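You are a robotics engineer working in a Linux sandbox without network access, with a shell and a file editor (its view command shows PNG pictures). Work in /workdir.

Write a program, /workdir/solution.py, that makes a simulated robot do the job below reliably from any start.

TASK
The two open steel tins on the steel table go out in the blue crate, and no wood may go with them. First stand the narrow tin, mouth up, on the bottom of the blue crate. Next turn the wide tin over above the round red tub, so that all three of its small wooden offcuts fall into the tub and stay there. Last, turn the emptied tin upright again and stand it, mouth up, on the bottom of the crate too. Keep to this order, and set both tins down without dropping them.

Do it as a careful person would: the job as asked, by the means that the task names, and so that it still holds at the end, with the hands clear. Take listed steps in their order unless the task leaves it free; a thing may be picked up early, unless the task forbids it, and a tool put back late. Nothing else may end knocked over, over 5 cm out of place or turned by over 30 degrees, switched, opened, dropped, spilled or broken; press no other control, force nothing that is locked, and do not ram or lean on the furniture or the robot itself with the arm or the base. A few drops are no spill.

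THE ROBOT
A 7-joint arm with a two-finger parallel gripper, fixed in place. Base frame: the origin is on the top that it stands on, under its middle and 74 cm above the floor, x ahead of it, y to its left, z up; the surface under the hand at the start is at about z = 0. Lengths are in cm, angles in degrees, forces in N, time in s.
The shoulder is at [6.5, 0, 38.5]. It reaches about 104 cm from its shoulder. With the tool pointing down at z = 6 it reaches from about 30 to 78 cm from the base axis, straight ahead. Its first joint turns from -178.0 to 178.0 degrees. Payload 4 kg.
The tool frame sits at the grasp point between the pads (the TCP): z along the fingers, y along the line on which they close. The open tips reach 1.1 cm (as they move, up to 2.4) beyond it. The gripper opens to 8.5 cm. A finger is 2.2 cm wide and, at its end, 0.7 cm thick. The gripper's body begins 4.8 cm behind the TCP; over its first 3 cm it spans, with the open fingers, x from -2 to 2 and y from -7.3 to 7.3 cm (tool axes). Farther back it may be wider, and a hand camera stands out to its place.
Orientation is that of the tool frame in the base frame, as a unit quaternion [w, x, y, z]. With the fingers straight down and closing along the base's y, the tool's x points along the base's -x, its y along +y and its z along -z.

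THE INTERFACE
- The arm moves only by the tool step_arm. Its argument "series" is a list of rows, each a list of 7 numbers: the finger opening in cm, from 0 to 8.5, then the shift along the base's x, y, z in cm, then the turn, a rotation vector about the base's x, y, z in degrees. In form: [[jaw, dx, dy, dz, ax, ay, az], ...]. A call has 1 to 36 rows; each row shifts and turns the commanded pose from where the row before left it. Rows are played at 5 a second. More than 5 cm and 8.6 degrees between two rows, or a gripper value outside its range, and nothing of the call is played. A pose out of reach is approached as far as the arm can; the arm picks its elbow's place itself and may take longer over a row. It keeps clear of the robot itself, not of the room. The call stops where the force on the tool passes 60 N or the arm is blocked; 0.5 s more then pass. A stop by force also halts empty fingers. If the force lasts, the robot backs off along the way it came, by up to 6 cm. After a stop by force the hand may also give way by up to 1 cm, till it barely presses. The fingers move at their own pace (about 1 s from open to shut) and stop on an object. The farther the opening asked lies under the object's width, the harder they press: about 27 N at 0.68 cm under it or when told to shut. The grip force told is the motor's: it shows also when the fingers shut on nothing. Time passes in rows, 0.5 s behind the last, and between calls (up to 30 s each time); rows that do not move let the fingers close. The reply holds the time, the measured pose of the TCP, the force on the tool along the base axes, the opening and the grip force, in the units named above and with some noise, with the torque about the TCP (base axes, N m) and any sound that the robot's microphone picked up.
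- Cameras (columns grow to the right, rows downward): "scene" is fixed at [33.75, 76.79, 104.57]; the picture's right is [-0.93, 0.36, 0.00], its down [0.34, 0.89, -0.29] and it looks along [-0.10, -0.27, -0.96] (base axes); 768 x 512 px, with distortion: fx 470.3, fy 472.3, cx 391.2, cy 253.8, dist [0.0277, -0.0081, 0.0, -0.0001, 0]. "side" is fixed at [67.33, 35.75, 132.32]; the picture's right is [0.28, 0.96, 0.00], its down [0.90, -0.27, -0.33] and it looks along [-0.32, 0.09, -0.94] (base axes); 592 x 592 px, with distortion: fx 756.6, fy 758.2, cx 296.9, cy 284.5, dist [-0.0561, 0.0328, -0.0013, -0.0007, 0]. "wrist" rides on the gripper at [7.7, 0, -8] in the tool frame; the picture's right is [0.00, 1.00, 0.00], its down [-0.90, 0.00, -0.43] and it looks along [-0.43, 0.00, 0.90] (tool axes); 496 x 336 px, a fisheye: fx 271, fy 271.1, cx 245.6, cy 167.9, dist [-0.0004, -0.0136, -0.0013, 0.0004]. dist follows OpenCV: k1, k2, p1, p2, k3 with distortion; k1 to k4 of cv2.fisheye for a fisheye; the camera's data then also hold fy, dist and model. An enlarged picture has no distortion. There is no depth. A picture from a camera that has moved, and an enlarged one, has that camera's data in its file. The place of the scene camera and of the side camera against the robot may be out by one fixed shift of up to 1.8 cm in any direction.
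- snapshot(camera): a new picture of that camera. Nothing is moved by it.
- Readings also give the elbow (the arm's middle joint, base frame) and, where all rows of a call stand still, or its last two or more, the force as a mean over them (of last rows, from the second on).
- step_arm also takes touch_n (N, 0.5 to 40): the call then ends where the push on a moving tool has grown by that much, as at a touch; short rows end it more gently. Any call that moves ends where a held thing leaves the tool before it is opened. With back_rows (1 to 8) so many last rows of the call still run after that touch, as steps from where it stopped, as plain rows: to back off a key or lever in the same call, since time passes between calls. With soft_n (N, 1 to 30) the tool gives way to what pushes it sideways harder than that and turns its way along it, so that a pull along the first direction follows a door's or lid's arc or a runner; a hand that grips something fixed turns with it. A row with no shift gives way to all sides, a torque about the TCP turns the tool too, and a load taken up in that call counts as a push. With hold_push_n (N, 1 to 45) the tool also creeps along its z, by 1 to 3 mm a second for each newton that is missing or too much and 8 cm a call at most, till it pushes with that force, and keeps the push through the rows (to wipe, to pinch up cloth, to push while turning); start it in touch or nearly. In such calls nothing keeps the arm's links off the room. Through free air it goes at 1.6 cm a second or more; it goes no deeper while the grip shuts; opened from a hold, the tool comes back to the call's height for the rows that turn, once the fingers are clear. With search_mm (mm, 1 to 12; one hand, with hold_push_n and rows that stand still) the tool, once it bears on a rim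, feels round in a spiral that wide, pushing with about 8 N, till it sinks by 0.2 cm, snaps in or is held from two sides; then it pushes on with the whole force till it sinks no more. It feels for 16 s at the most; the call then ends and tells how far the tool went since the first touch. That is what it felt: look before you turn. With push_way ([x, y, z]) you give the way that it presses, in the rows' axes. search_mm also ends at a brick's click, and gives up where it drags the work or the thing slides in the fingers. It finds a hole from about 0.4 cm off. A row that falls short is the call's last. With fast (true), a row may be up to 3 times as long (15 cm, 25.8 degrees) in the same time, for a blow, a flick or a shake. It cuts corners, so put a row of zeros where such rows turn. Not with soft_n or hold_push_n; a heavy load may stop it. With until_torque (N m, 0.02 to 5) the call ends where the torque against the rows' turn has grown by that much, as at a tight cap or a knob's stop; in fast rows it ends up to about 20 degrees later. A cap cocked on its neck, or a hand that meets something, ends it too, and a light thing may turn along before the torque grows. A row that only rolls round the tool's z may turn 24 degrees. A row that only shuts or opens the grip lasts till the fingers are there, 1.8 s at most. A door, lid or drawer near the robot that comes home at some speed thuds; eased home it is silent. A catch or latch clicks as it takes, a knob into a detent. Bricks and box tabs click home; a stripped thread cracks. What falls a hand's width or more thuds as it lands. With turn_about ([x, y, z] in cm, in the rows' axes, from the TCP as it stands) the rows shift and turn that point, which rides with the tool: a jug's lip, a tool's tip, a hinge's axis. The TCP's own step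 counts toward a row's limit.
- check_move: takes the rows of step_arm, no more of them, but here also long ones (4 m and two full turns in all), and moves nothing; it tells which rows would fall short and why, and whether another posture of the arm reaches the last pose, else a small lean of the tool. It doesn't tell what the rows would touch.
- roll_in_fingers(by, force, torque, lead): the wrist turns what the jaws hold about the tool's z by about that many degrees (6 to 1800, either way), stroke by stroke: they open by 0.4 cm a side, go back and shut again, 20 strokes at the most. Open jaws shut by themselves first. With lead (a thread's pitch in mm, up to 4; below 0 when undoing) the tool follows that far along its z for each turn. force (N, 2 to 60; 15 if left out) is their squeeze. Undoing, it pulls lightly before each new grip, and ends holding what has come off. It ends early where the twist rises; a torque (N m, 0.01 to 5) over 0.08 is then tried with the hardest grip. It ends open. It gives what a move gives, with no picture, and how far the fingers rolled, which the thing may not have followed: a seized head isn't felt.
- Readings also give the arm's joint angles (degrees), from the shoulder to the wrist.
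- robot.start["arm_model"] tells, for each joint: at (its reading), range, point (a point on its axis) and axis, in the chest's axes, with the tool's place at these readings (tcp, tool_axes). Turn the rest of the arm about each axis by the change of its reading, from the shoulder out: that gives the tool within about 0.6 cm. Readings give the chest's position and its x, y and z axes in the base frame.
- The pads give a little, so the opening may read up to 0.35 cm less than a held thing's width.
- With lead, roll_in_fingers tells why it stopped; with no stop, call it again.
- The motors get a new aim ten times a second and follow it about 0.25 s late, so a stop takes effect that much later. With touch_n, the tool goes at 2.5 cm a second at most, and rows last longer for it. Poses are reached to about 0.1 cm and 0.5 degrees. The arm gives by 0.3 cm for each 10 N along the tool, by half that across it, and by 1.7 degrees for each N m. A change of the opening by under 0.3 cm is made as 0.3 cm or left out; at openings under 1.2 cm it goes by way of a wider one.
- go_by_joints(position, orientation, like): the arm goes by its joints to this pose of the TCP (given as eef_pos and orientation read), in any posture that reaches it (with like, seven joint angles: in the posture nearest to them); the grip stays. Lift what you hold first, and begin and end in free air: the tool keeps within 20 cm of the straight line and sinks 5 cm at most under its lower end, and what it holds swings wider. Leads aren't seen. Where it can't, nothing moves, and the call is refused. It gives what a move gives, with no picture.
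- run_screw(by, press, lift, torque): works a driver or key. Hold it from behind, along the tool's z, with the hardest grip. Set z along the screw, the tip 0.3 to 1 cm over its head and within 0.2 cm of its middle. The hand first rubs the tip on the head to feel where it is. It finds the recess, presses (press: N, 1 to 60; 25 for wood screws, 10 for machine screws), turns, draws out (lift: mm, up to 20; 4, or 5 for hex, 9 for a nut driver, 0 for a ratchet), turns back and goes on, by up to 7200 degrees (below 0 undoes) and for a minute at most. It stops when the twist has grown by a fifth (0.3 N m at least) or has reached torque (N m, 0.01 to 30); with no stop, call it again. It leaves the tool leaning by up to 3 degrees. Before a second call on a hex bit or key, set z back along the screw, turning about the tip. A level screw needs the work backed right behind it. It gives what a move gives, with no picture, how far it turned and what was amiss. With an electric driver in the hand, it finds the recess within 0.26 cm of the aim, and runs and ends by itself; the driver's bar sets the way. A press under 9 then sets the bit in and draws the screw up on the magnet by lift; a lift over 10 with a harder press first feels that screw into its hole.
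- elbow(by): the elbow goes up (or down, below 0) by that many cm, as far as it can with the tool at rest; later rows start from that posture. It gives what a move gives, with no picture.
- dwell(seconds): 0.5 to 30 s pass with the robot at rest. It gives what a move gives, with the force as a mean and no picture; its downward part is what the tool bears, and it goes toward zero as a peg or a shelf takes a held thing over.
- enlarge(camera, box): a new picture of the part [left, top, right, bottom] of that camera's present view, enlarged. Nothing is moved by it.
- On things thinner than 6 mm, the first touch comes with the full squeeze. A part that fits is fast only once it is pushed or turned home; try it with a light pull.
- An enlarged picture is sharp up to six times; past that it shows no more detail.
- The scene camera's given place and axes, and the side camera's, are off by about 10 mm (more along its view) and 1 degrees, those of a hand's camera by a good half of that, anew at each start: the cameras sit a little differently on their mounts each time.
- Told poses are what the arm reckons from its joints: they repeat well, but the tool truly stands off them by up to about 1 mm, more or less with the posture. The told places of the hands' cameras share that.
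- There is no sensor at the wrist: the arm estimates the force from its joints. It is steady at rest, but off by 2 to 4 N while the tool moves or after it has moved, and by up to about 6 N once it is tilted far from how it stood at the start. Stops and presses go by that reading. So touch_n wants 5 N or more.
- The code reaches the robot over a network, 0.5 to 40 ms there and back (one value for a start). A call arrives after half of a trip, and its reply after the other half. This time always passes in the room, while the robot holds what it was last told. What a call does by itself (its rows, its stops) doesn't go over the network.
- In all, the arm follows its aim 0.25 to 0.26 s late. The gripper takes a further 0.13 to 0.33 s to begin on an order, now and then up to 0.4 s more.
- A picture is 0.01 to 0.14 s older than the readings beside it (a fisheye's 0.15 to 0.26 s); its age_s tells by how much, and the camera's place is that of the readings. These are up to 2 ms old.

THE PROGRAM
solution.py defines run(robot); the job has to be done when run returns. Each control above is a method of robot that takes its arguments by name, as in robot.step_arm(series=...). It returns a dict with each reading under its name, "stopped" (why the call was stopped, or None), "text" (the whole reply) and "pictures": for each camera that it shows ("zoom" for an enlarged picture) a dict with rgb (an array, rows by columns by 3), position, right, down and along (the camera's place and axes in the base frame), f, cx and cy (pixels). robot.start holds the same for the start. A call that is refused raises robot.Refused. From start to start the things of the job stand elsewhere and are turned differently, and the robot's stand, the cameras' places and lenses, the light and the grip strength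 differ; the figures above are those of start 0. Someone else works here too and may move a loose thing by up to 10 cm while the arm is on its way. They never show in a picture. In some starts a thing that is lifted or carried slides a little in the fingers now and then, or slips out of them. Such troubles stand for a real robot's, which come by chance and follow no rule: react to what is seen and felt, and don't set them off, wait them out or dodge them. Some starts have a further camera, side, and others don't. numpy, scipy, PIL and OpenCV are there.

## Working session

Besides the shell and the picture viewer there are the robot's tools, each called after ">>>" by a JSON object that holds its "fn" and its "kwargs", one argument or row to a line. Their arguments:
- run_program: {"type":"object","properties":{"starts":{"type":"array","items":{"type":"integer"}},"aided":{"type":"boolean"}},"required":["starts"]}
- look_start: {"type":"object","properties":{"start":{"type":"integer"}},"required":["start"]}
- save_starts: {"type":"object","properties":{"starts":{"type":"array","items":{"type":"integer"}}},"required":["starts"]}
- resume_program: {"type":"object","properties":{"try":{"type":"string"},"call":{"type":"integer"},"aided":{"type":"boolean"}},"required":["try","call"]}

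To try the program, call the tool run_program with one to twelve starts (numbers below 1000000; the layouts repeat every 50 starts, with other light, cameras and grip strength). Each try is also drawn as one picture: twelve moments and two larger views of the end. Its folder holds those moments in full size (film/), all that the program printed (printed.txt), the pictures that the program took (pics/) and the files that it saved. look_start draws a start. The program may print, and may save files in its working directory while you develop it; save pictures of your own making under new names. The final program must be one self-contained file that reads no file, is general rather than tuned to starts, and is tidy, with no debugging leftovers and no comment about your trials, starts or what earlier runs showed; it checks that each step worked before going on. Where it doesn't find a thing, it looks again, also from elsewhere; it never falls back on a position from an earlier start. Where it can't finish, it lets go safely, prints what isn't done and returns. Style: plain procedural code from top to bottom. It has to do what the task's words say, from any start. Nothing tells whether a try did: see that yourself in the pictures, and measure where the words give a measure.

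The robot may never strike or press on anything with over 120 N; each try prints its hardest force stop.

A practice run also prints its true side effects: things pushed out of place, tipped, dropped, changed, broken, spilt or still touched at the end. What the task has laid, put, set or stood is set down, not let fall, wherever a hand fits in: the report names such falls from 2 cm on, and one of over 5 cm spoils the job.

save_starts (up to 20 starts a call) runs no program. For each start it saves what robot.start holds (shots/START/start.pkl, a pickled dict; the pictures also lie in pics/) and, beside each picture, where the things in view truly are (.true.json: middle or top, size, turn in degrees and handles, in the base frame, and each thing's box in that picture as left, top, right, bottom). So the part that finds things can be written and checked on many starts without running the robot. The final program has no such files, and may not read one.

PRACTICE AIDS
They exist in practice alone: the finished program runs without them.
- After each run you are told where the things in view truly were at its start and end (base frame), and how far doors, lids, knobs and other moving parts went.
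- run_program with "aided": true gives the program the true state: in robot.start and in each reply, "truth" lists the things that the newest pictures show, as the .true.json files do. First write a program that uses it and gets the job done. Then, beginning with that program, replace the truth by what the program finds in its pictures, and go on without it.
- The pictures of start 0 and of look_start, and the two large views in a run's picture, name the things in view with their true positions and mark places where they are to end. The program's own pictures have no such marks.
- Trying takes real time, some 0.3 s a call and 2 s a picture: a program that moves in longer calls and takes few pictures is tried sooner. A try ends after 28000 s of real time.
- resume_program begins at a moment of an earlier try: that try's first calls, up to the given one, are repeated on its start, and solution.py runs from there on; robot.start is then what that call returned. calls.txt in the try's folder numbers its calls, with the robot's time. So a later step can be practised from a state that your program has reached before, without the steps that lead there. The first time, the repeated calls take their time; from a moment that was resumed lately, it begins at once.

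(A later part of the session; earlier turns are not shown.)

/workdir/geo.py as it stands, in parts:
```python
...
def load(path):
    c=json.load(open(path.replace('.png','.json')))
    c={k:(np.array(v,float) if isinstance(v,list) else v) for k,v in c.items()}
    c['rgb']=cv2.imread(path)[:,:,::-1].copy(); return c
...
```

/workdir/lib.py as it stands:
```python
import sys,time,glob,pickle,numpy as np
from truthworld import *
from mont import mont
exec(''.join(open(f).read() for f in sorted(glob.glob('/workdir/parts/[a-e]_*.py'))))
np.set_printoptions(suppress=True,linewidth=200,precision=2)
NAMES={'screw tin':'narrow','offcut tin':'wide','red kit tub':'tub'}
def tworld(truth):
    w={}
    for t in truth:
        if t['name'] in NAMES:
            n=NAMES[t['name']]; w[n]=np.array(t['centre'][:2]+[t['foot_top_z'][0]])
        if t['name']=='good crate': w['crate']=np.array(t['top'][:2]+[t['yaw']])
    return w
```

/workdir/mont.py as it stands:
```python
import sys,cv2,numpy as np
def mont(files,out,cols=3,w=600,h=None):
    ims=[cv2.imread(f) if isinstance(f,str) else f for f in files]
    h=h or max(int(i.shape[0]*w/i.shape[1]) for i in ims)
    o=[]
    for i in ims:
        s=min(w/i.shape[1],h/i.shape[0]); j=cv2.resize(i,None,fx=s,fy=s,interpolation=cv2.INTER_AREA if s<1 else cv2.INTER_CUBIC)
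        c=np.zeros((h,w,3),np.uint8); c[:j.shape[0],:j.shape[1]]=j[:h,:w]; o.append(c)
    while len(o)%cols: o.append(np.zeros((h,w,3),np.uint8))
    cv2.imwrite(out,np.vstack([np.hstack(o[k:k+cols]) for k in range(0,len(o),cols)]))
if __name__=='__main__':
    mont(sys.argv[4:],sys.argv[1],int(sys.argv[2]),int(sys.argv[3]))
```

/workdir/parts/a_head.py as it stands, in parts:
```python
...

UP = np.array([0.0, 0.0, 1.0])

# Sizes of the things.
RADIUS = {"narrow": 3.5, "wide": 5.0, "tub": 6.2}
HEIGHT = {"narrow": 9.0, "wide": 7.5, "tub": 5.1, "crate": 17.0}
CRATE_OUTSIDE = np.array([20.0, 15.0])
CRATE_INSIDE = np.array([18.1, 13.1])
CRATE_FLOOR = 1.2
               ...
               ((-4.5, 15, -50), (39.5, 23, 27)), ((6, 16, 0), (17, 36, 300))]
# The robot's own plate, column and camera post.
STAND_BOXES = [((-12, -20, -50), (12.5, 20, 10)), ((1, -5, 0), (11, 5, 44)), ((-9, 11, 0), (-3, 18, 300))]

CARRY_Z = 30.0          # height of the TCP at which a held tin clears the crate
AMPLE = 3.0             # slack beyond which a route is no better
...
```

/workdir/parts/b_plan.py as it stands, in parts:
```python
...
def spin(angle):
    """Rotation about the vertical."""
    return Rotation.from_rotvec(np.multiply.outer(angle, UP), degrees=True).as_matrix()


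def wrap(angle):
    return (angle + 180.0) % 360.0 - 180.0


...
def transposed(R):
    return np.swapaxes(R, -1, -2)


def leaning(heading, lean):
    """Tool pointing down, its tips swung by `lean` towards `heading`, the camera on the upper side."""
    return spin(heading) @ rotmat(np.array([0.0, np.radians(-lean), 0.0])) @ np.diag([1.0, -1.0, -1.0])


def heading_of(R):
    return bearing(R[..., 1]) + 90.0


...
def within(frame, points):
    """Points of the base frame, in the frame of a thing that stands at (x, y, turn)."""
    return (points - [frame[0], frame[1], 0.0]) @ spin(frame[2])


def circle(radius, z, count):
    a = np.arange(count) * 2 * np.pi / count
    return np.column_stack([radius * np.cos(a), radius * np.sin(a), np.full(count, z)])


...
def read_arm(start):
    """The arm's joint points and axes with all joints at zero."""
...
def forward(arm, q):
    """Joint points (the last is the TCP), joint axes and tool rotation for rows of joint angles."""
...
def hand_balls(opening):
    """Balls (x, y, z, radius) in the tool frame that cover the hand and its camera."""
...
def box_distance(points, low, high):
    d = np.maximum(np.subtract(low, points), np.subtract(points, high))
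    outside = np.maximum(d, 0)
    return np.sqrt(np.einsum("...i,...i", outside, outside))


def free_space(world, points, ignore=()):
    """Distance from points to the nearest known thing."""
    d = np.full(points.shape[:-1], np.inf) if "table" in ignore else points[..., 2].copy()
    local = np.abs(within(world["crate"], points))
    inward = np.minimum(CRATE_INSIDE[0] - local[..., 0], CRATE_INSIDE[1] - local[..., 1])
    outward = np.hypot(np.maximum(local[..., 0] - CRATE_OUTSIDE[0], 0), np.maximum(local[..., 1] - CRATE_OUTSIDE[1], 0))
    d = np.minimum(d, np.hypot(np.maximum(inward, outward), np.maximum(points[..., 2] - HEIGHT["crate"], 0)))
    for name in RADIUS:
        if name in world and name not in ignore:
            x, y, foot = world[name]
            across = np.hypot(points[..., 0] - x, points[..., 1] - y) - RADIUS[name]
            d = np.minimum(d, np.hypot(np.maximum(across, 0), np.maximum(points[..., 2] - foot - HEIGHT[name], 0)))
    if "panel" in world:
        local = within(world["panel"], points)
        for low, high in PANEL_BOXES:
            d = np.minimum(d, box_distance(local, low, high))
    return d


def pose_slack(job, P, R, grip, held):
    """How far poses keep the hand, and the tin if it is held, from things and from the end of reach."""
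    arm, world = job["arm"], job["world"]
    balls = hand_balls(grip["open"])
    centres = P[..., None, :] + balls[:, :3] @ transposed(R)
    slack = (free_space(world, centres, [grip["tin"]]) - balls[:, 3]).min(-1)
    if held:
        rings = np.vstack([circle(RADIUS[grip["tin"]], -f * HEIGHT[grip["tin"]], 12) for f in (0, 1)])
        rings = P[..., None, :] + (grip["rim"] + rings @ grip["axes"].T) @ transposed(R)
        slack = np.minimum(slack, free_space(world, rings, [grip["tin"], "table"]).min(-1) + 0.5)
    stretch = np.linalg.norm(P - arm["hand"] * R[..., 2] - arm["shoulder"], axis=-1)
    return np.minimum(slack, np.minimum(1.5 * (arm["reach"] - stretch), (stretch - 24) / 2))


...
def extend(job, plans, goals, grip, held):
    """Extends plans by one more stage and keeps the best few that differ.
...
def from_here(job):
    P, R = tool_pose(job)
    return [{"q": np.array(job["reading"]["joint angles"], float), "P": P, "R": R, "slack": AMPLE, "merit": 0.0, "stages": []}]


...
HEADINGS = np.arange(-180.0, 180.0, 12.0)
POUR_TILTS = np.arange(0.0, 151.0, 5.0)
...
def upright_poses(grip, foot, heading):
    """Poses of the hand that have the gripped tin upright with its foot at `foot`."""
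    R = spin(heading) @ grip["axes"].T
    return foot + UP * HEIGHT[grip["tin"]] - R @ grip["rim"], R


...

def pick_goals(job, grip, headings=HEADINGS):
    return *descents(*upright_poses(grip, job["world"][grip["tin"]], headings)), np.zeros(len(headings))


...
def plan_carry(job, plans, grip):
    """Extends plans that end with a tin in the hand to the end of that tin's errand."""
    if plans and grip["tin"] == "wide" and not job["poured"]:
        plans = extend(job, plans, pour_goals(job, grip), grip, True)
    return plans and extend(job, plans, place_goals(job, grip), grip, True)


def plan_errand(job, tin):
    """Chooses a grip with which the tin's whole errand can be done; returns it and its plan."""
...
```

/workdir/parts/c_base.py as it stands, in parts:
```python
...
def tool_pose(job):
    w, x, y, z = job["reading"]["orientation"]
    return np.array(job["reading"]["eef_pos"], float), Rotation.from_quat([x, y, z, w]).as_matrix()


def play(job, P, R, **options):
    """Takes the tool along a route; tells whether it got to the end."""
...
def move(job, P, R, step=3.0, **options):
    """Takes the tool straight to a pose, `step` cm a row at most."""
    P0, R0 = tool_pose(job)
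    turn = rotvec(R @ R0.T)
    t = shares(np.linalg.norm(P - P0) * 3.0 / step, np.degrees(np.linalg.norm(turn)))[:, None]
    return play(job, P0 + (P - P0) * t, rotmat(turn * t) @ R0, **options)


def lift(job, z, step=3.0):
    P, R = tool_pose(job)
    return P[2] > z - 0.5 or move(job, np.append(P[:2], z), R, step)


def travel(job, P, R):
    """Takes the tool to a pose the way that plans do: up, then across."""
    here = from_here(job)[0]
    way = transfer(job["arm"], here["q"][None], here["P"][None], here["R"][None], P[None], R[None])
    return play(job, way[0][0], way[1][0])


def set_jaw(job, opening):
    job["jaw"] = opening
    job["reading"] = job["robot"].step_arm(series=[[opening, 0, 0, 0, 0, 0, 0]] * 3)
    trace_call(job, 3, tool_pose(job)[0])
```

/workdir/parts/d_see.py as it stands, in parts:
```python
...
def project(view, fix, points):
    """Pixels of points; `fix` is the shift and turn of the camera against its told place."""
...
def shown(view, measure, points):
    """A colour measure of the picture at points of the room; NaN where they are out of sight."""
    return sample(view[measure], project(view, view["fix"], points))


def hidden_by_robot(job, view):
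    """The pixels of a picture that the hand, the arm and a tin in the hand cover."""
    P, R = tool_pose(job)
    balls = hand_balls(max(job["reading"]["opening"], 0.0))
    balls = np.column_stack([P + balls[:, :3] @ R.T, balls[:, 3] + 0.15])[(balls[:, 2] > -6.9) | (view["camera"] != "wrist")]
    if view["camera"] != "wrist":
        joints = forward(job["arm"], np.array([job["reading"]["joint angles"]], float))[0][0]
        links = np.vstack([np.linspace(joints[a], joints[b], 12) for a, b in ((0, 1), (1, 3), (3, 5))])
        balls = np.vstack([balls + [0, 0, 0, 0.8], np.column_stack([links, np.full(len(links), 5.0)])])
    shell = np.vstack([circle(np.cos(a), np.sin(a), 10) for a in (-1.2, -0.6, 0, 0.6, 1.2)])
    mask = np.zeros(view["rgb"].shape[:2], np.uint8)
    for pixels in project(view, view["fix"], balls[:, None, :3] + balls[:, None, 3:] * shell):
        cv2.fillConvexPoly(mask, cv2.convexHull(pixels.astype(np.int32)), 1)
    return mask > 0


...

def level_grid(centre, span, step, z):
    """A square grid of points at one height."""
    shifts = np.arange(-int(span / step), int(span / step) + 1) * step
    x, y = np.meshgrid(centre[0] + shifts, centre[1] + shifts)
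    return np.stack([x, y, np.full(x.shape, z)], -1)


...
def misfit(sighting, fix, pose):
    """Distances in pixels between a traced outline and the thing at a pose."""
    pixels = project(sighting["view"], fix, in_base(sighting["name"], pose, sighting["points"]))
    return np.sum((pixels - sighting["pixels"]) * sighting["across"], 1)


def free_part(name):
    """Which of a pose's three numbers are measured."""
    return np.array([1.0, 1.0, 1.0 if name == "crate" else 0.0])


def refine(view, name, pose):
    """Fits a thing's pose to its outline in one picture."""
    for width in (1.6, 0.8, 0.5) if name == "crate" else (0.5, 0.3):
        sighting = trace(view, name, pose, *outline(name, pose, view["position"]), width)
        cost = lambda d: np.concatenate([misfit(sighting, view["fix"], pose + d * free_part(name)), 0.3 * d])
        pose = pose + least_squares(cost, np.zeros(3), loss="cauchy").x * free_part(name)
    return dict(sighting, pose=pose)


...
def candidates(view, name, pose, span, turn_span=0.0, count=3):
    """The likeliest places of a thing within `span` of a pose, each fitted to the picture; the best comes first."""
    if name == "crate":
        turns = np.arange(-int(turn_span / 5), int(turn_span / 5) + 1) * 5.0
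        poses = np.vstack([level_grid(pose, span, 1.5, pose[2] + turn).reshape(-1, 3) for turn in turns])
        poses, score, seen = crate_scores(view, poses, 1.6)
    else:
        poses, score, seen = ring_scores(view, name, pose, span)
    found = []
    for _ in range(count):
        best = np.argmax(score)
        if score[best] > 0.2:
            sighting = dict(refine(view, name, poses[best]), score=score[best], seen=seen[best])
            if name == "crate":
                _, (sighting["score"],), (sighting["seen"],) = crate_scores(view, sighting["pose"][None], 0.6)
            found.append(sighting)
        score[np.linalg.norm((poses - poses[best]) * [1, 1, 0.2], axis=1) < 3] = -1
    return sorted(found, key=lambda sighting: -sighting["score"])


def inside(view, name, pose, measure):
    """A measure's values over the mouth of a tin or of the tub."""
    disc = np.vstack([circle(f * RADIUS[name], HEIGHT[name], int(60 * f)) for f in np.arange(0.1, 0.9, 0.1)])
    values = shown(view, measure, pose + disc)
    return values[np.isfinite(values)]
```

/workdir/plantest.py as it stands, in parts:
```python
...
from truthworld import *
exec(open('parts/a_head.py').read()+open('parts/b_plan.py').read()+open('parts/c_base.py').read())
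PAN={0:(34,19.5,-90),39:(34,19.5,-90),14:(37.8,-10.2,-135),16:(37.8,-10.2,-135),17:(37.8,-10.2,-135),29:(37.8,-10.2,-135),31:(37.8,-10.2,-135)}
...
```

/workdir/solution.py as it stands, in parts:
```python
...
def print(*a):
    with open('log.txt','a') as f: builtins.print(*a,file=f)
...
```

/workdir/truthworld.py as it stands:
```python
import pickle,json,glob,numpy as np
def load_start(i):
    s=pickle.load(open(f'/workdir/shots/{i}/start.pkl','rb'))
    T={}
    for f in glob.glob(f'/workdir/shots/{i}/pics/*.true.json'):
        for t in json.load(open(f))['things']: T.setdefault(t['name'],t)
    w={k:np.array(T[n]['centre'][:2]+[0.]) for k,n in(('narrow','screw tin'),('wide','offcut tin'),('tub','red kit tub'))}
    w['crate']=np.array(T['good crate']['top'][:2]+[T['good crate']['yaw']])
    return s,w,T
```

View /tmp/m.png

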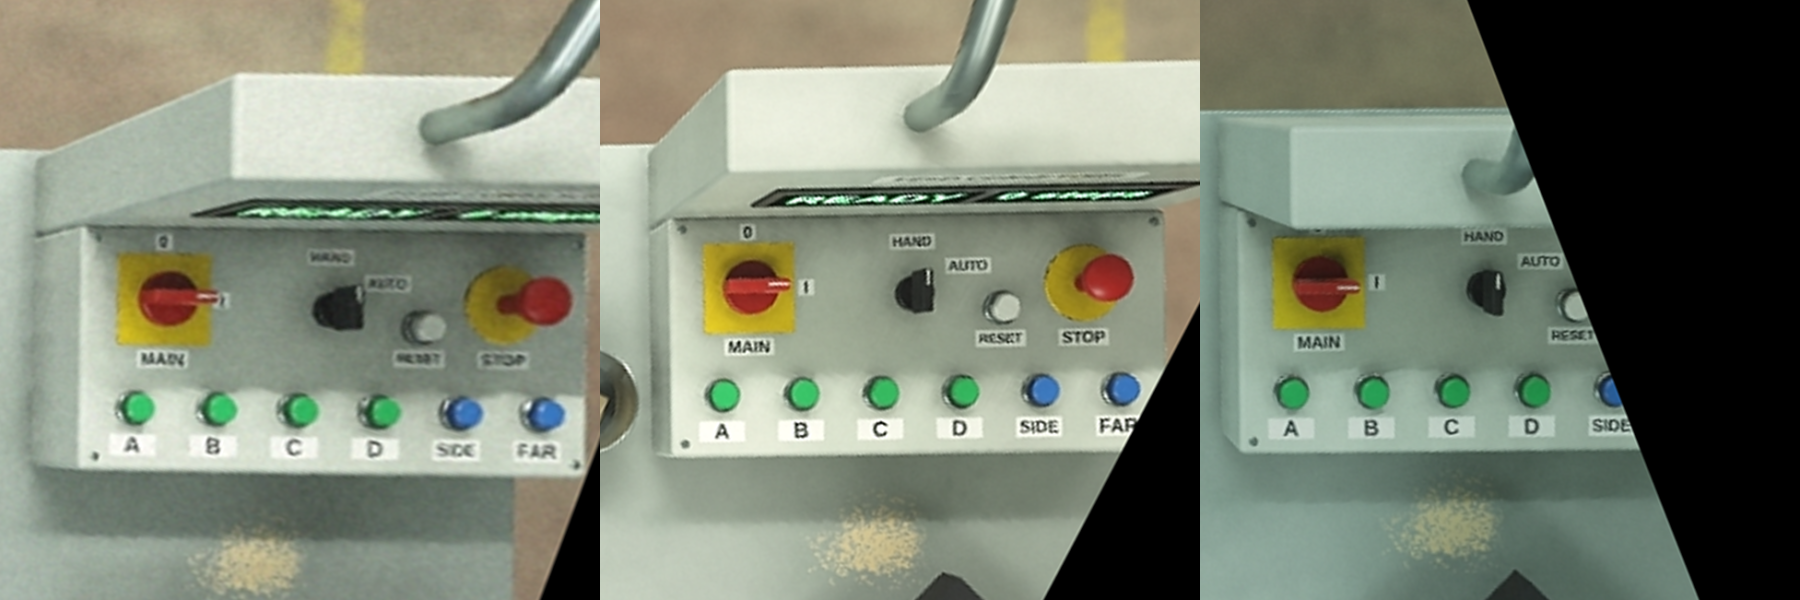

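```bash
cd /workdir && python3 - <<'EOF'
s=open('parts/a_head.py').read()
s=s.replace('''# The robot's own plate''','''# Its green keys and yellow plates, as x + iy in that frame, and their height.
PANEL_MARKS = [("green", 0j), ("green", 7), ("green", 14), ("green", 21), ("warm", 2.2 + 9.4j), ("warm", 30.6 + 9.3j)]
PANEL_MARKS_Z = 9.5
# The robot's own plate''')
s=s.replace('''CARRY_Z = 30.0 ''','''VIEW_Z = 33.0           # height of the TCP for a look from above
CARRY_Z = 30.0 ''')
s=s.replace('''UP = np.array([0.0, 0.0, 1.0])
''','''UP = np.array([0.0, 0.0, 1.0])
THINGS = ("crate", "tub", "narrow", "wide")
FREE_HAND = {"tin": None, "open": 8.5}
''')
open('parts/a_head.py','w').write(s)

s=open('parts/b_plan.py').read()
a=s.index("    local = np.abs(within(world[\"crate\"]"); b=s.index("    for name in RADIUS:")
s=s[:a]+'''    if "crate" in world:
        x, y, z = np.moveaxis(np.abs(within(world["crate"], points)), -1, 0)
        inward = np.minimum(CRATE_INSIDE[0] - x, CRATE_INSIDE[1] - y)
        outward = np.hypot(np.maximum(x - CRATE_OUTSIDE[0], 0), np.maximum(y - CRATE_OUTSIDE[1], 0))
        d = np.minimum(d, np.hypot(np.maximum(inward, outward), np.maximum(z - HEIGHT["crate"], 0)))
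'''+s[b:]
s=s.replace('''def pick_goals(''','''def view_goals(target, z, used):
    """Poses at height z with the target in the clear part of the hand's picture; headings not yet used are best."""
    leans, headings = (a.ravel() for a in np.meshgrid([15.0, 30.0, 45.0, 60.0], HEADINGS))
    R = np.array([leaning(heading, lean) for heading, lean in zip(headings, leans)])
    camera, sight = R @ [7.7, 0.0, -8.0], R @ [-0.26, 0.0, 0.97]
    P = target - camera + sight * ((z + camera[:, 2] - target[2]) / sight[:, 2])[:, None]
    fresh = np.min([np.abs(wrap(headings - heading)) for heading in used], 0) if used else 0.0
    return P[:, None], R[:, None], np.minimum(fresh, 120) / 80 - leans / 50


def pick_goals(''')
open('parts/b_plan.py','w').write(s)

s=open('parts/d_see.py').read()
a=s.index('def hidden_by_robot'); b=s.index('def level_grid')
s=s[:a]+'''def hidden_by_robot(job, view, with_tin):
    """The pixels of a picture that the hand and the arm cover, and the tin in the hand if it counts."""
    P, R = tool_pose(job)
    balls = hand_balls(max(job["reading"]["opening"], 0.0))
    if view["camera"] == "wrist":
        balls = balls[balls[:, 2] > -6.9]
    balls = np.column_stack([P + balls[:, :3] @ R.T, balls[:, 3] + 0.15])
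    if view["camera"] != "wrist":
        joints = forward(job["arm"], np.array([job["reading"]["joint angles"]], float))[0][0]
        links = np.vstack([np.linspace(joints[a], joints[b], 12) for a, b in ((0, 1), (1, 3), (3, 5))])
        balls = np.vstack([balls + [0, 0, 0, 0.8], np.column_stack([links, np.full(len(links), 5.0)])])
    shell = np.vstack([circle(np.cos(a), np.sin(a), 10) for a in (-1.2, -0.6, 0, 0.6, 1.2)])
    bodies = list(balls[:, None, :3] + balls[:, None, 3:] * shell)
    if job["grip"] and with_tin:
        bodies.append(P + tin_edges(job["grip"], 0.4, 24) @ R.T)
    mask = np.zeros(view["rgb"].shape[:2], np.uint8)
    for body in bodies:
        cv2.fillConvexPoly(mask, cv2.convexHull(project(view, view["fix"], body).astype(np.int32)), 1)
    return mask > 0


def take_view(job, camera, with_tin=True):
    """A new picture with the colour measures that tell the things apart; NaN where the robot is in the way."""
    return make_view(job, camera, job["robot"].snapshot(camera=camera)["pictures"][camera], with_tin)


def make_view(job, camera, picture, with_tin=True):
    view = dict(picture, camera=camera, fix=job["fix"][camera])
    view["axes"] = np.column_stack([picture[key] for key in ("right", "down", "along")])
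    rgb = cv2.GaussianBlur(picture["rgb"].astype(np.float32), (0, 0), 0.7)
    rgb[hidden_by_robot(job, view, with_tin)] = np.nan
    r, g, b = np.moveaxis(rgb, -1, 0)
    total = r + g + b + 30
    view.update(dark=-np.log(total), red=(r - np.maximum(g, b)) / total, blue=(b - np.maximum(r, 0.9 * g)) / total,
                green=(g - np.maximum(r, b)) / total, warm=(np.minimum(r, 1.15 * g) - b) / total)
    return view


'''+s[b:]
s=s.replace('''def refine(view, name, pose):
    """Fits a thing's pose to its outline in one picture."""
''','''def refine(view, name, pose, free):
    """Fits the free numbers of a thing's pose to its outline in one picture."""
''').replace('pose + d * free_part(name)), 0.3','pose + d * free), 0.3').replace('.x * free_part(name)\n    return dict(sighting','.x * free\n    return dict(sighting').replace('refine(view, name, poses[best])','refine(view, name, poses[best], free_part(name))')
open('parts/d_see.py','w').write(s)

s=open('parts/b_plan.py').read()
s=s.replace('''        rings = np.vstack([circle(RADIUS[grip["tin"]], -f * HEIGHT[grip["tin"]], 12) for f in (0, 1)])
        rings = P[..., None, :] + (grip["rim"] + rings @ grip["axes"].T) @ transposed(R)
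''','''        rings = P[..., None, :] + tin_edges(grip, 0.0, 12) @ transposed(R)
''')
s=s.replace('''def pose_slack(''','''def tin_edges(grip, margin, count):
    """Points round the mouth and the foot of a gripped tin, in the tool frame."""
    rings = np.vstack([circle(RADIUS[grip["tin"]] + margin, z, count) for z in (0.0, -HEIGHT[grip["tin"]])])
    return grip["rim"] + rings @ grip["axes"].T


def pose_slack(''')
open('parts/b_plan.py','w').write(s)
EOF
cat > parts/e_know.py <<'EOF'

# ---------------------------------------------------------------- keeping track of things

LEAST_SCORE = {"narrow": 0.55, "wide": 0.48, "tub": 0.4, "crate": 0.7}


def in_crate(world, pose):
    return "crate" in world and bool(np.all(np.abs(within(world["crate"], pose)[:2]) < CRATE_INSIDE))


def apart(name, a, b):
    """How far a thing has gone between two of its poses."""
    if name == "crate":
        return np.hypot(*(a - b)[:2]) + 0.35 * abs(wrap(2 * (a[2] - b[2])) / 2)
    return np.hypot(*(a - b)[:2])


def believable(job, sighting):
    """Whether a match is good enough, has the thing's colour and lies where the thing can stand."""
    name, view, pose = sighting["name"], sighting["view"], sighting["pose"]
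    if sighting["score"] < LEAST_SCORE[name] or sighting["seen"] < 0.4:
        return False
    if name == "crate":
        return True
    red, blue, dark = (inside(view, name, pose, measure) for measure in ("red", "blue", "dark"))
    if len(red) < 20 or box_distance(pose, *STAND_BOXES[0]) < 3:
        return False
    if name == "tub":
        return np.median(red) > 0.12
    others = [other for other in RADIUS if other in job["seen"] and other != name]
    clear = all(apart(name, pose, job["world"][other]) > RADIUS[name] + 1 for other in others)
    return clear and np.median(red) < 0.1 and np.median(blue) < 0.1 and (pose[2] > 0) == in_crate(job["world"], pose)


def starting_points(job, view, name):
    """Where to search a picture for a thing: round its last place if it has one, else everywhere."""
    world = job["world"]
    if name in world and name != "crate":
        return [(np.append(world[name][:2], foot), 13.0, 0.0) for foot in (0.0, CRATE_FLOOR)[:1 if name == "tub" else 2]]
    if name in world:
        return [(world[name], 12.0, 30.0)]
    if name != "crate":
        return [(np.zeros(3), 110.0, 0.0)]
    grid = level_grid([0, 0], 120.0, 1.0, HEIGHT["crate"] / 2)
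    blue = cv2.blur(np.float32(shown(view, "blue", grid) > 0.1), (31, 31))
    return [(grid[blue > 0.8 * blue.max()].mean(0) * [1, 1, 0], 15.0, 90.0)] if blue.max() > 0.2 else []


def sight(job, view, name):
    """The best believable match of a thing in one picture, or None."""
    known = job["world"].get(name)
    found = [s for start in starting_points(job, view, name) for s in candidates(view, name, *start) if believable(job, s)]
    for sighting in found:
        stays = known is not None and apart(name, sighting["pose"], known) < 2
        sighting["close"] = view["camera"] == "wrist" and np.linalg.norm(sighting["pose"][:2] - view["position"][:2]) < 25
        sighting["trust"] = sighting["score"] + 0.4 * sighting["seen"] + 0.15 * stays + 0.4 * (sighting["close"] and name != "crate")
    return max(found, key=lambda sighting: sighting["trust"], default=None)


def look(job):
    """Looks with every camera and updates the places of the things; returns how far the farthest has moved."""
    job["reading"] = job["robot"].dwell(seconds=0.5)
    job["views"] = [take_view(job, camera) for camera in job["fix"]]
    job["seen"], job["sightings"], moved = {}, [], 0.0
    for name in THINGS:
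        if job["grip"] and job["grip"]["tin"] == name:
            continue
        sightings = [s for s in (sight(job, view, name) for view in job["views"]) if s]
        if sightings:
            best = job["seen"][name] = max(sightings, key=lambda sighting: sighting["trust"])
            job["sightings"] += [s for s in sightings if apart(name, s["pose"], best["pose"]) < 9]
            shift = apart(name, best["pose"], job["world"][name]) if name in job["world"] else np.inf
            if shift > 0.8 or (best["close"] and name != "crate"):
                job["world"][name] = best["pose"]
            moved = max(moved, shift)
    return moved


def panel_in(view):
    """The control panel's place from its coloured marks in one picture, and how many marks bear it out."""
    grid = level_grid(view["position"], 80.0 if view["camera"] != "wrist" else 45.0, 0.3, PANEL_MARKS_Z)
    blobs = {}
    for colour, level, least, most in (("green", 0.12, 2.5, 9), ("warm", 0.22, 15, 60)):
        _, _, stats, middles = cv2.connectedComponentsWithStats(np.uint8(shown(view, colour, grid) > level))
        area = stats[:, cv2.CC_STAT_AREA] * 0.3 ** 2
        blobs[colour] = (middles[(area > least) & (area < most)] * 0.3 + grid[0, 0, :2]) @ [1, 1j]
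    marks = np.array([mark for _, mark in PANEL_MARKS])
    best = (None, 0)
    for (colour_a, a), (colour_b, b) in itertools.combinations(PANEL_MARKS, 2):
        for p, q in itertools.product(blobs[colour_a], blobs[colour_b]):
            if abs(abs(q - p) - abs(b - a)) < 0.8:
                turn = np.angle((q - p) / (b - a))
                at = p + (marks - a) * np.exp(1j * turn)
                gaps = np.array([np.abs(blobs[colour] - spot).min(initial=9) for (colour, _), spot in zip(PANEL_MARKS, at)])
                in_sight = np.isfinite(shown(view, "green", np.column_stack([at.real, at.imag, np.full(len(at), PANEL_MARKS_Z)])))
                support = np.sum(np.where(gaps < 1.5, 1 - gaps / 10, -0.4 * in_sight))
                if support > best[1]:
                    best = (np.array([at[0].real, at[0].imag, np.degrees(turn)]), support)
    return best


def note_panel(job, views):
    frame, support = max((panel_in(view) for view in views), key=lambda found: found[1])
    if support > 2.3:
        job["world"]["panel"] = frame


def calibrate(job, sightings):
    """Finds how each camera truly sits, from the outlines of the same things in many pictures.

    Returns whether the outlines agree.  Those that do not are left out, the worst first.
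    """
    cameras = list(job["fix"])
    doubt = np.array([[0.6] * 6 if camera == "wrist" else [1.5, 1.5, 2.0, 1.0, 1.0, 1.0] for camera in cameras])
    poses = np.array([job["world"][name] for name in THINGS])
    free = np.array([free_part(name) for name in THINGS])
    unpack = lambda x: (dict(zip(cameras, x[12:].reshape(-1, 6))), dict(zip(THINGS, poses + free * x[:12].reshape(4, 3))))

    def misfits(x):
        fixes, places = unpack(x)
        return [misfit(s, fixes[s["view"]["camera"]], places[s["name"]]) for s in sightings]

    x, total = np.concatenate([np.zeros(12), *job["fix"].values()]), len(sightings)
    cost = lambda x: np.concatenate([*misfits(x), 0.01 * x[:12], 2 * x[12:] / doubt.ravel()])
    while len(sightings) > 0.7 * total:
        x = least_squares(cost, x, loss="soft_l1", ftol=1e-4).x
        errors = [np.median(np.abs(m)) for m in misfits(x)]
        if max(errors) < 1.5:
            fixes, places = unpack(x)
            for camera in cameras:
                job["fix"][camera][:] = fixes[camera]
            job["world"].update(places)
            return True
        sightings = [s for s, error in zip(sightings, errors) if error < max(errors)]
    return False


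def held_foot(job):
    """Where the foot of the tin in the hand is, if the tin is upright."""
    P, R = tool_pose(job)
    return P + R @ job["grip"]["rim"] - UP * HEIGHT[job["grip"]["tin"]]


def look_in_hand(job):
    """Measures where the upright tin sits in the fingers; returns the picture."""
    grip, foot = job["grip"], held_foot(job)
    view = take_view(job, "wrist", with_tin=False)
    found = [s for drop in (0.0, 0.5, 1.0, 1.5, 2.0) for s in candidates(view, grip["tin"], foot - drop * UP, 2.0, count=1)]
    found = [s for s in found if s["score"] > 0.4 and apart(grip["tin"], s["pose"], foot) < 2.5]
    if found:
        best = refine(view, grip["tin"], max(found, key=lambda s: s["score"])["pose"], np.ones(3))
        grip["rim"] = grip["rim"] + (best["pose"] - foot) @ tool_pose(job)[1]
    return view


def wood_share(view, name, pose):
    """What part of a tin's or the tub's mouth shows wood."""
    warm = inside(view, name, pose, "warm")
    return np.mean(warm > 0.08) if len(warm) else 0.0

EOF
cat > parts/f_act.py <<'EOF'

# ---------------------------------------------------------------- getting a view

def view_from_above(job, target, z=VIEW_Z, used=()):
    """Takes the empty hand to where its camera sees a point, and looks."""
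    plans = extend(job, from_here(job), view_goals(target, z, used), FREE_HAND, False)
    if plans:
        travel(job, plans[0]["P"], plans[0]["R"])
    else:
        lift(job, z)
    return look(job)


def top_of(job, name):
    return np.append(job["world"][name][:2], HEIGHT[name])


def search(job, names):
    """Looks over the whole work area, from one place after another, till the named things are found."""
    scene = job["views"][list(job["fix"]).index("scene")]
    middle = scene["position"] - scene["along"] * scene["position"][2] / scene["along"][2]
    for turn, scale in ((0, 1.0), (-25, 0.8), (25, 0.8), (-20, 1.3), (20, 1.3), (0, 0.6)):
        if all(name in job["world"] for name in names):
            return
        view_from_above(job, scale * spin(turn) @ middle, VIEW_Z + 10)
    missing = [name for name in names if name not in job["world"]]
    if missing:
        raise RuntimeError("not found: " + ", ".join(missing))


def find(job, name):
    """Finds a thing with the hand's camera from above, searching anew where it is not in its last place."""
    for attempt in range(5):
        search(job, [name])
        view_from_above(job, top_of(job, name), used=[heading_of(tool_pose(job)[1])] * (attempt > 0))
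        if name in job["seen"] and job["seen"][name]["close"]:
            return
        if name not in job["seen"] and attempt % 2:
            del job["world"][name]
            look(job)
    raise RuntimeError("no clear sight of the upright %s tin" % name)


def survey(job):
    """Finds all things, looks at them from several sides and calibrates the cameras on them."""
    look(job)
    note_panel(job, job["views"])
    search(job, THINGS)
    for _ in range(3):
        sightings, views, used = list(job["sightings"]), list(job["views"]), []
        for name in ("crate", "tub", "tub", "wide", "narrow"):
            view_from_above(job, top_of(job, name), used=used[-1:] if name == "tub" else ())
            used.append(heading_of(tool_pose(job)[1]))
            for new in job["sightings"]:
                limit = 4.0 if new["view"]["camera"] == "wrist" else 1.5
                before = [s for s in sightings if (s["name"], s["view"]["camera"]) == (new["name"], new["view"]["camera"])]
                if before and apart(new["name"], before[-1]["pose"], new["pose"]) > limit:
                    sightings = [s for s in sightings if s["name"] != new["name"]]
                elif new["view"]["camera"] != "wrist" and before:
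                    new["repeats"] = True
            sightings += [s for s in job["sightings"] if "repeats" not in s]
            views += job["views"]
        if calibrate(job, sightings):
            break
    note_panel(job, views)


# ---------------------------------------------------------------- handling a tin

def holding(job):
    """Whether the fingers still stand on the tin; if not, the hand opens and rises."""
    grip = job["grip"]
    if abs(job["reading"]["opening"] - grip["width"]) < 0.55:
        return True
    job["world"][grip["tin"]] = held_foot(job) * [1, 1, 0]
    job["grip"] = None
    set_jaw(job, grip["open"])
    lift(job, CARRY_Z)
    return False


def pick(job, tin):
    """Takes a tin up.  Leaves the hand empty where the tin has been moved or the grip fails."""
    choice = plan_errand(job, tin)
    if not choice:
        raise RuntimeError("no way to take the %s tin" % tin)
    grip, plan = choice
    heading = heading_of(plan["stages"][0][1][0])
    goal = lambda: upright_poses(grip, job["world"][tin], heading)
    job["jaw"] = grip["open"]
    P, R = goal()
    if not travel(job, np.append(P[:2], CARRY_Z), R) or look(job) > 1.5:
        return
    P, R = goal()
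    if not move(job, P + 6.5 * UP, R) or look(job) > 1.5 or tin not in job["seen"]:
        return
    P, R = goal()
    if not (move(job, P + 5.5 * UP, R) and move(job, P, R, step=0.4, touch_n=8)):
        return
    set_jaw(job, 0.0)
    job["grip"], job["taken_from"] = grip, job["world"][tin]
    if holding(job) and (lift(job, P[2] + 4, step=1.0) or True) and holding(job):
        look_in_hand(job)


def approach(job):
    """Carries the tin to the start of its next stage and returns that stage, or None where things have changed."""
    plans = plan_carry(job, from_here(job), job["grip"])
    if not plans:
        raise RuntimeError("no way to carry the %s tin" % job["grip"]["tin"])
    P, R = plans[0]["stages"][0]
    arrived = travel(job, P[0], R[0])
    if not holding(job):
        return None
    rim = job["grip"]["rim"]
    moved = look(job)
    look_in_hand(job)
    return (P, R) if arrived and max(moved, np.linalg.norm(job["grip"]["rim"] - rim)) < 1.0 else None


def pour(job):
    """Turns the wide tin over above the tub and upright again, and sees whether it is empty."""
    stage = approach(job)
    if not stage:
        return
    P, R = stage
    tub, half, full = job["world"]["tub"], np.searchsorted(POUR_TILTS, 70), len(POUR_TILTS)
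    going = play(job, P[:half], R[:half])
    if going:
        look(job)
        going = apart("tub", job["world"]["tub"], tub) < 1.2 and play(job, P[half:full], R[half:full])
    if holding(job):
        if going:
            job["reading"] = job["robot"].dwell(seconds=1.0)
        back = full + np.argmin(np.linalg.norm(R[full:] - tool_pose(job)[1], axis=(1, 2)))
        play(job, P[back:], R[back:])
        if holding(job) and going:
            job["reading"] = job["robot"].dwell(seconds=0.5)
            view = look_in_hand(job)
            job["poured"] = wood_share(view, "wide", held_foot(job)) < 0.05


def set_down(job, z):
    """Lowers the tin till it stands on a surface at height z, and lets go.  Tells whether it did."""
    grip, (P, R) = job["grip"], tool_pose(job)
    P = P - UP * (held_foot(job)[2] - z)
    if not move(job, P + 2.5 * UP, R, step=0.5, touch_n=12):
        return False
    for force in (6, 9, 12):
        move(job, P - 0.8 * UP, R, step=0.15, touch_n=force)
        if held_foot(job)[2] < z + 0.6 or job["reading"]["opening"] < 0.15:
            break
    else:
        return False
    job["world"][grip["tin"]] = np.append(held_foot(job)[:2], z)
    job["grip"] = None
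    set_jaw(job, grip["open"])
    lift(job, P[2] + 5, step=1.0)
    return True


def place(job):
    """Stands the tin on the crate's bottom."""
    if approach(job) and (set_down(job, CRATE_FLOOR) or holding(job)):
        lift(job, CARRY_Z)


def deliver(job, tin):
    """Does a tin's errand step by step, until the tin is seen standing in the crate."""
    for _ in range(25):
        if job["grip"] and tin == "wide" and not job["poured"]:
            pour(job)
        elif job["grip"]:
            place(job)
        else:
            find(job, tin)
            if in_crate(job["world"], job["world"][tin]) and (tin == "narrow" or job["poured"]):
                return
            pick(job, tin)
    raise RuntimeError("the %s tin did not get into the crate" % tin)


def run(robot):
    job = {"robot": robot, "reading": robot.start, "arm": read_arm(robot.start), "jaw": FREE_HAND["open"],
           "fix": {camera: np.zeros(6) for camera in robot.start["pictures"]},
           "world": {}, "seen": {}, "grip": None, "poured": False}
    try:
        survey(job)
        deliver(job, "narrow")
        deliver(job, "wide")
        print("Done.")
    except (RuntimeError, robot.Refused) as reason:
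        print("Not done:", reason)
EOF
sed -i '/trace_call/d' parts/c_base.py
cat > devtail.py <<'EOF'


# ======== development wrapper (not part of the final program)
import pickle as _pk, builtins as _bi, time as _tm, traceback as _tb
_LOG=[]; _J={}; _depth=[0]
def _p(*a):
    with open('log.txt','a') as f: _bi.print(' '*_depth[0],*a,file=f)
_NM={'screw tin':'narrow','offcut tin':'wide','red kit tub':'tub'}
def _truth():
    w={}
    for r in [_J['start']]+[e[2] for e in _LOG]:
        for t in r.get('truth') or []:
            if t['name'] in _NM: w[_NM[t['name']]]=np.array(t['centre'][:2]+[t['foot_top_z'][0]])
            if t['name']=='good crate': w['crate']=np.array(t['top'][:2]+[t['yaw']])
    return w
class _Rec:
    def __init__(s,r): s.r=r; s.start=r.start; s.Refused=r.Refused; _J['start']=dict(r.start)
    def __getattr__(s,n):
        def f(**k):
            r=getattr(s.r,n)(**k); _LOG.append((n,k,dict(r)))
            if n not in('snapshot','dwell','check_move'):
                t=r['text']; i=t.find('heard')
                _p('>%d %s t%.0f n%d'%(len(_LOG),n[:5],r['time_s'],len(k.get('series',[]))),np.round(r['eef_pos'],1),np.round(r['joint angles']).astype(int),'F',np.round(r['ft_force']).astype(int),'o',r['opening'],('STOP '+r['stopped'][:90]) if r['stopped'] else '',t[i:i+30] if i>=0 else '')
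            return r
        return f
def _wrap(n,after=None):
    f=globals()[n]
    def g(*a,**k):
        if not after: _p(n,*[x for x in a if isinstance(x,str)]); _depth[0]+=1
        t=_tm.process_time()
        try: r=f(*a,**k)
        finally:
            if not after: _depth[0]-=1
        if after: _p(n,'%.1fs'%(_tm.process_time()-t),after(r,*a))
        return r
    globals()[n]=g
def _seen(r,job):
    w=_truth(); o='moved %.1f'%r
    for n,s in job['seen'].items():
        d=job['world'][n]-w[n] if n in w else job['world'][n]
        if n=='crate' and n in w: d[2]=wrap(2*d[2])/2
        o+=' | %s %s %.2f/%.1f %s'%(n[:2],s['view']['camera'][:2],s['score'],s['seen'],np.round(d,1).tolist())
    return o
for _n in('survey','find','search','pick','pour','place','set_down','let_go','check_result','unwind'):
    if _n in globals(): _wrap(_n)
_wrap('look',_seen)
_wrap('calibrate',lambda r,job,s:'%s n%d %s'%(r,len(s),{c:np.round(f,1).tolist() for c,f in job['fix'].items()}))
_wrap('note_panel',lambda r,job,v:job['world'].get('panel'))
_wrap('look_in_hand',lambda r,job:'%s wood %.2f'%(np.round(job['grip']['axes'].T@job['grip']['rim'],2),wood_share(r,job['grip']['tin'],held_foot(job))))
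_wrap('plan_errand',lambda r,job,tin:r and 'lean %.0f open %.1f slack %.1f'%(np.degrees(np.arccos(-r[0]['axes'][2,2])),r[0]['open'],r[1]['slack']))
_run=run
def run(robot):
    np.set_printoptions(suppress=True,linewidth=200,precision=2)
    try: _run(_Rec(robot))
    finally: _pk.dump((_J['start'],_LOG),open('log.pkl','wb'))
EOF
cat > build.sh <<'EOF'
#!/bin/sh
cd /workdir; cat parts/[a-z]_*.py > final.py
if [ "$1" = final ]; then cp final.py solution.py; else cat final.py devtail.py > solution.py; fi
python3 -m py_compile solution.py && wc -l solution.py
EOF
chmod +x build.sh; ./build.sh; df -h /workdir | tail -1
```

```text
1080 solution.py
/dev/vda        252G  2.2G   80G   3% /
```

>>> {"fn": "run_program", "kwargs": {
  "starts": [15],
  "aided": true
}}

```text
start 15: the program ran to its end; ended at 202 s after 159 calls; force stops 0; side effects: none; picture: runs/012_start15/film.png
truly, at the start (base frame, cm): screw tin middle [78.8, 51.2, 4.5], turned -61.0 degrees; good crate top [35.9, 27.5, 1.2], turned -87.0 degrees; offcut tin middle [84.7, 16.1, 3.8], turned 35.0 degrees; red kit tub middle [45.2, -3.1, 2.5], turned -94.0 degrees; beech offcut middle [85.5, 14.1, 1.1], turned 36.0 degrees; beech offcut middle [84.7, 16.1, 1.1], turned 36.0 degrees; beech offcut middle [83.9, 18.1, 1.1], turned 36.0 degrees; blue crate middle [35.9, 27.5, 8.5], turned -87.0 degrees
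truly, at the end (base frame, cm): screw tin middle [32.0, 38.8, 5.7], turned 12.0 degrees; good crate top [35.9, 27.5, 1.2], turned -87.0 degrees; offcut tin middle [32.0, 25.7, 5.0], turned 149.0 degrees; red kit tub middle [45.0, -3.2, 2.5], turned -94.0 degrees; beech offcut middle [42.3, -0.8, 1.3], turned 48.0 degrees; beech offcut middle [44.8, -6.6, 1.3], turned 3.0 degrees; beech offcut middle [42.8, -4.0, 2.0], turned 77.0 degrees
truly, parts that move: lane A step key slides from 0 (shut) to 5 (open) mm: -0 at the start, -0 to -0 on the way, -0 at the end; lane B step key slides from 0 (shut) to 5 (open) mm: -0 at the start, -0 to -0 on the way, -0 at the end; main switch turns from 0 (shut) to 90 (open) degrees: 90 at the start, 90 to 90 on the way, 90 at the end; lane C step key slides from 0 (shut) to 5 (open) mm: -0 at the start, -0 to -0 on the way, -0 at the end; mode switch turns from 0 (shut) to 60 (open) degrees: 0 at the start, 0 to 0 on the way, 0 at the end; lane D step key slides from 0 (shut) to 5 (open) mm: -0 at the start, -0 to -0 on the way, -0 at the end; reset key slides from 0 (shut) to 5 (open) mm: -0 at the start, -0 to -0 on the way, -0 at the end; walking beam slides from 0 (shut) to 67 (open) mm: 0 at the start, 0 to 0 on the way, 0 at the end
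Not done: not found: wide
```

```bash
cd /workdir && cut -c1-230 runs/012_start15/log.txt | grep -v '>.*step_' | head -70; wc -l parts/*
```

```text
 survey
  look 5.5s moved inf | cr sc 0.99/0.7 [2.7, -1.8, 1.2] | tu wr 0.77/1.0 [-0.7, -0.5, 0.0] | na sc 0.81/1.0 [1.7, -1.0, 0.0] | wi sc 0.83/1.0 [2.3, -0.9, 0.0]
  note_panel 0.1s None
  search
  look 0.6s moved 3.8 | cr sc 1.00/0.7 [2.7, -1.8, 1.2] | tu sc 0.80/1.0 [3.1, -1.2, 0.0] | na sc 0.84/1.0 [1.7, -1.0, 0.0] | wi sc 0.84/1.0 [2.3, -0.9, 0.0]
  look 0.6s moved 3.9 | cr sc 1.00/1.0 [2.7, -1.8, 1.2] | tu wr 0.85/1.0 [-0.4, 0.5, 0.0] | na sc 0.84/1.0 [1.7, -1.0, 0.0] | wi sc 0.83/1.0 [2.3, -0.9, 0.0]
  look 0.6s moved 1.1 | cr sc 1.00/1.0 [2.7, -1.8, 1.2] | tu wr 0.86/1.0 [0.6, 0.1, 0.0] | na sc 0.84/1.0 [1.7, -1.0, 0.0] | wi sc 0.84/1.0 [2.3, -0.9, 0.0]
  look 0.6s moved 2.8 | cr si 1.00/0.6 [0.6, -1.1, 0.2] | tu sc 0.80/1.0 [3.1, -1.2, 0.0] | na sc 0.84/1.0 [1.7, -1.0, 0.0] | wi wr 0.83/1.0 [0.3, 0.5, 0.0]
  look 0.6s moved 2.5 | cr si 1.00/0.6 [0.6, -1.1, 0.2] | tu sc 0.80/1.0 [3.1, -1.2, 0.0] | na wr 0.84/1.0 [-0.1, 0.6, 0.0] | wi wr 0.74/1.0 [0.3, 0.5, 0.0]
  calibrate 0.2s True n21 {'scene': [1.2, -1.0, 0.1, 0.8, -0.1, 0.9], 'wrist': [0.4, 0.1, 0.2, -0.1, 0.3, -0.5], 'side': [0.1, 1.0, 0.1, 0.2, -0.1, 0.2]}
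  note_panel 0.3s [95.62 33.92  0.01]
 find narrow
  search
  look 0.6s moved 0.3 | cr sc 1.00/0.6 [0.2, -0.3, -0.0] | tu sc 0.81/1.0 [0.0, 0.0, 0.0] | na wr 0.82/1.0 [0.0, -0.0, 0.0] | wi sc 0.82/1.0 [-0.0, -0.0, 0.0]
 pick narrow
  plan_errand 0.1s lean 45 open 8.5 slack 3.0
  look 0.5s moved 0.1 | cr si 1.00/0.6 [0.2, -0.3, -0.0] | tu sc 0.81/1.0 [0.0, 0.0, 0.0] | na wr 0.83/1.0 [-0.0, -0.1, 0.0] | wi sc 0.78/1.0 [-0.0, -0.0, 0.0]
  look 0.6s moved 0.2 | cr si 1.00/0.6 [0.2, -0.3, -0.0] | tu si 0.82/1.0 [0.0, 0.0, 0.0] | na wr 0.86/1.0 [-0.1, -0.3, 0.0] | wi sc 0.81/1.0 [-0.0, -0.0, 0.0]
  look_in_hand 0.1s [-0.03 -0.09  2.24] wood 0.00
 place
  look 0.4s moved 0.1 | cr si 1.00/0.7 [0.2, -0.3, -0.0] | tu sc 0.82/1.0 [0.0, 0.0, 0.0] | wi sc 0.83/1.0 [-0.0, -0.0, 0.0]
  look_in_hand 0.1s [-0.   -0.07  2.25] wood 0.00
  set_down
 find narrow
  search
  look 0.6s moved 0.3 | cr sc 1.00/0.9 [0.2, -0.3, -0.0] | tu sc 0.82/1.0 [0.0, 0.0, 0.0] | na wr 0.63/1.0 [0.1, -0.0, -0.0] | wi sc 0.83/1.0 [-0.0, -0.0, 0.0]
 find wide
  search
  look 0.6s moved 0.2 | cr sc 1.00/1.0 [0.2, -0.3, -0.0] | wi wr 0.87/1.0 [-0.0, -0.0, 0.0]
 pick wide
  plan_errand 1.9s lean 46 open 3.3 slack 2.1
  look 0.6s moved 0.2 | cr sc 1.00/1.0 [0.2, -0.3, -0.0] | tu si 0.83/0.6 [0.0, 0.0, 0.0] | wi wr 0.61/0.5 [-0.1, 0.1, 0.0]
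  look 0.6s moved 0.3 | cr sc 1.00/1.0 [0.2, -0.3, -0.0] | na si 0.55/1.0 [0.1, -0.0, -0.0] | wi wr 0.77/0.8 [-0.3, -0.1, 0.0]
  look_in_hand 0.1s [ 0.21  4.48 -0.26] wood 0.64
 pour
  look 0.4s moved 0.3 | cr sc 1.00/1.0 [0.2, -0.3, -0.0] | tu si 0.77/0.6 [0.0, 0.0, 0.0]
  look_in_hand 0.1s [ 0.22  4.47 -0.47] wood 0.60
  look 0.4s moved 0.3 | cr si 1.00/1.0 [0.2, -0.3, -0.0] | tu sc 0.65/0.5 [0.0, 0.0, 0.0] | na sc 0.55/1.0 [0.1, -0.0, -0.0]
  look_in_hand 0.1s [ 0.26  4.45 -0.45] wood 0.00
 place
  look 0.5s moved 1.0 | cr si 0.90/0.7 [0.1, -1.3, -0.0] | tu sc 0.81/1.0 [0.2, 0.1, 0.0] | na wr 0.66/0.8 [0.1, -0.2, -0.0]
  look_in_hand 0.1s [ 0.32  4.54 -0.58] wood 0.00
  set_down
 find wide
  search
  look 0.6s moved 1.3 | cr sc 0.99/0.8 [-0.1, -0.2, -0.4] | tu wr 0.71/0.6 [0.3, -0.2, 0.0] | na wr 0.64/1.0 [0.1, 0.2, -0.0]
  search
  look 0.6s moved 0.5 | cr sc 1.00/0.7 [-0.1, -0.2, -0.4] | tu sc 0.80/0.6 [0.3, -0.2, 0.0] | na wr 0.60/1.0 [0.1, 0.2, -0.0]
  look 1.9s moved 0.5 | cr sc 1.00/0.7 [-0.1, -0.2, -0.4] | tu sc 0.79/0.6 [0.3, -0.2, 0.0] | na wr 0.61/1.0 [0.1, 0.2, -0.0]
  search
   look 1.9s moved 0.6 | cr si 1.00/1.0 [-0.1, -0.2, -0.4] | na si 0.55/1.0 [0.1, 0.2, -0.0]
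   look 1.8s moved 0.4 | cr si 1.00/1.0 [-0.1, -0.2, -0.4] | tu wr 0.81/1.0 [0.1, 0.1, 0.0]
   look 1.8s moved 0.6 | cr wr 0.98/0.8 [-0.1, -0.2, -0.4] | tu sc 0.80/1.0 [0.1, 0.1, 0.0] | na wr 0.56/1.0 [0.0, -0.1, -0.0]
   look 1.8s moved 0.3 | cr si 1.00/1.0 [-0.1, -0.2, -0.4] | tu sc 0.80/1.0 [0.1, 0.1, 0.0]
   look 1.9s moved 0.2 | cr sc 0.98/1.0 [-0.1, -0.2, -0.4] | tu si 0.83/1.0 [0.1, 0.1, 0.0] | na sc 0.55/1.0 [0.0, -0.1, -0.0]
   look 1.9s moved 0.7 | cr si 1.00/1.0 [-0.1, -0.2, -0.4] | tu sc 0.80/1.0 [0.1, 0.1, 0.0] | na wr 0.72/0.7 [0.0, -0.1, -0.0]
   37 parts/a_head.py
  384 parts/b_plan.py
   51 parts/c_base.py
  200 parts/d_see.py
  160 parts/e_know.py
  193 parts/f_act.py
 1025 total
```

```bash
cd /workdir && python3 - <<'EOF'
s=open('devtail.py').read()
s=s.replace("_run=run\n","""import copy as _cp
_SH=[]; _mv=make_view
def make_view(job,camera,picture,with_tin=True):
    _SH.append(dict(n=len(_LOG),camera=camera,picture=picture,with_tin=with_tin,truth=_truth(),reading={k:job['reading'][k] for k in('eef_pos','orientation','opening','joint angles')},**_cp.deepcopy({k:job[k] for k in('world','grip','poured')})))
    _J['job']=job
    return _mv(job,camera,picture,with_tin)
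_run=run
""").replace("_pk.dump((_J['start'],_LOG),open('log.pkl','wb'))","_pk.dump(dict(start=_J['start'],log=_LOG,shots=_SH,fix=_J['job']['fix']),open('log.pkl','wb'))")
open('devtail.py','w').write(s)
EOF
cat > /tmp/t.py <<'EOF'
from lib import *
start,LOG=pickle.load(open('runs/012_start15/log.pkl','rb'))
fix={'scene':np.array([1.2, -1.0, 0.1, 0.8, -0.1, 0.9]), 'wrist':np.array([0.4, 0.1, 0.2, -0.1, 0.3, -0.5]), 'side':np.array([0.1, 1.0, 0.1, 0.2, -0.1, 0.2])}
job={'arm':read_arm(start),'fix':fix,'grip':None}; o=[]
W=np.array([32,25.7,1.2]); N=np.array([32,38.8,1.2])
for i,(n,k,r) in enumerate(LOG):
    if n!='snapshot': job['reading']=r; continue
    if i>len(LOG)-48:
        v=make_view(job,k['camera'],r['pictures'][k['camera']]); out='%d %s'%(i,k['camera'])
        for nm,p in(('wide',W),('narrow',N)):
            f=candidates(v,nm,p,13,count=2)
            out+=' |'+' '.join(' %s s%.2f v%.1f b%.2f'%(np.round((x['pose']-p)[:2],1),x['score'],x['seen'],np.median(inside(v,nm,x['pose'],'blue'))) for x in f)
        print(out)
        uv=project(v,v['fix'],level_grid([32,31],13,0.1,8.7)).astype(np.float32)
        o.append(cv2.remap(v['rgb'][:,:,::-1].copy(),uv,None,cv2.INTER_CUBIC))
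mont(o[:12],'/tmp/m.png',6,260)
EOF
PYTHONPATH=. python3 /tmp/t.py 2>/dev/null | head -12
```

```text
(no output)
```

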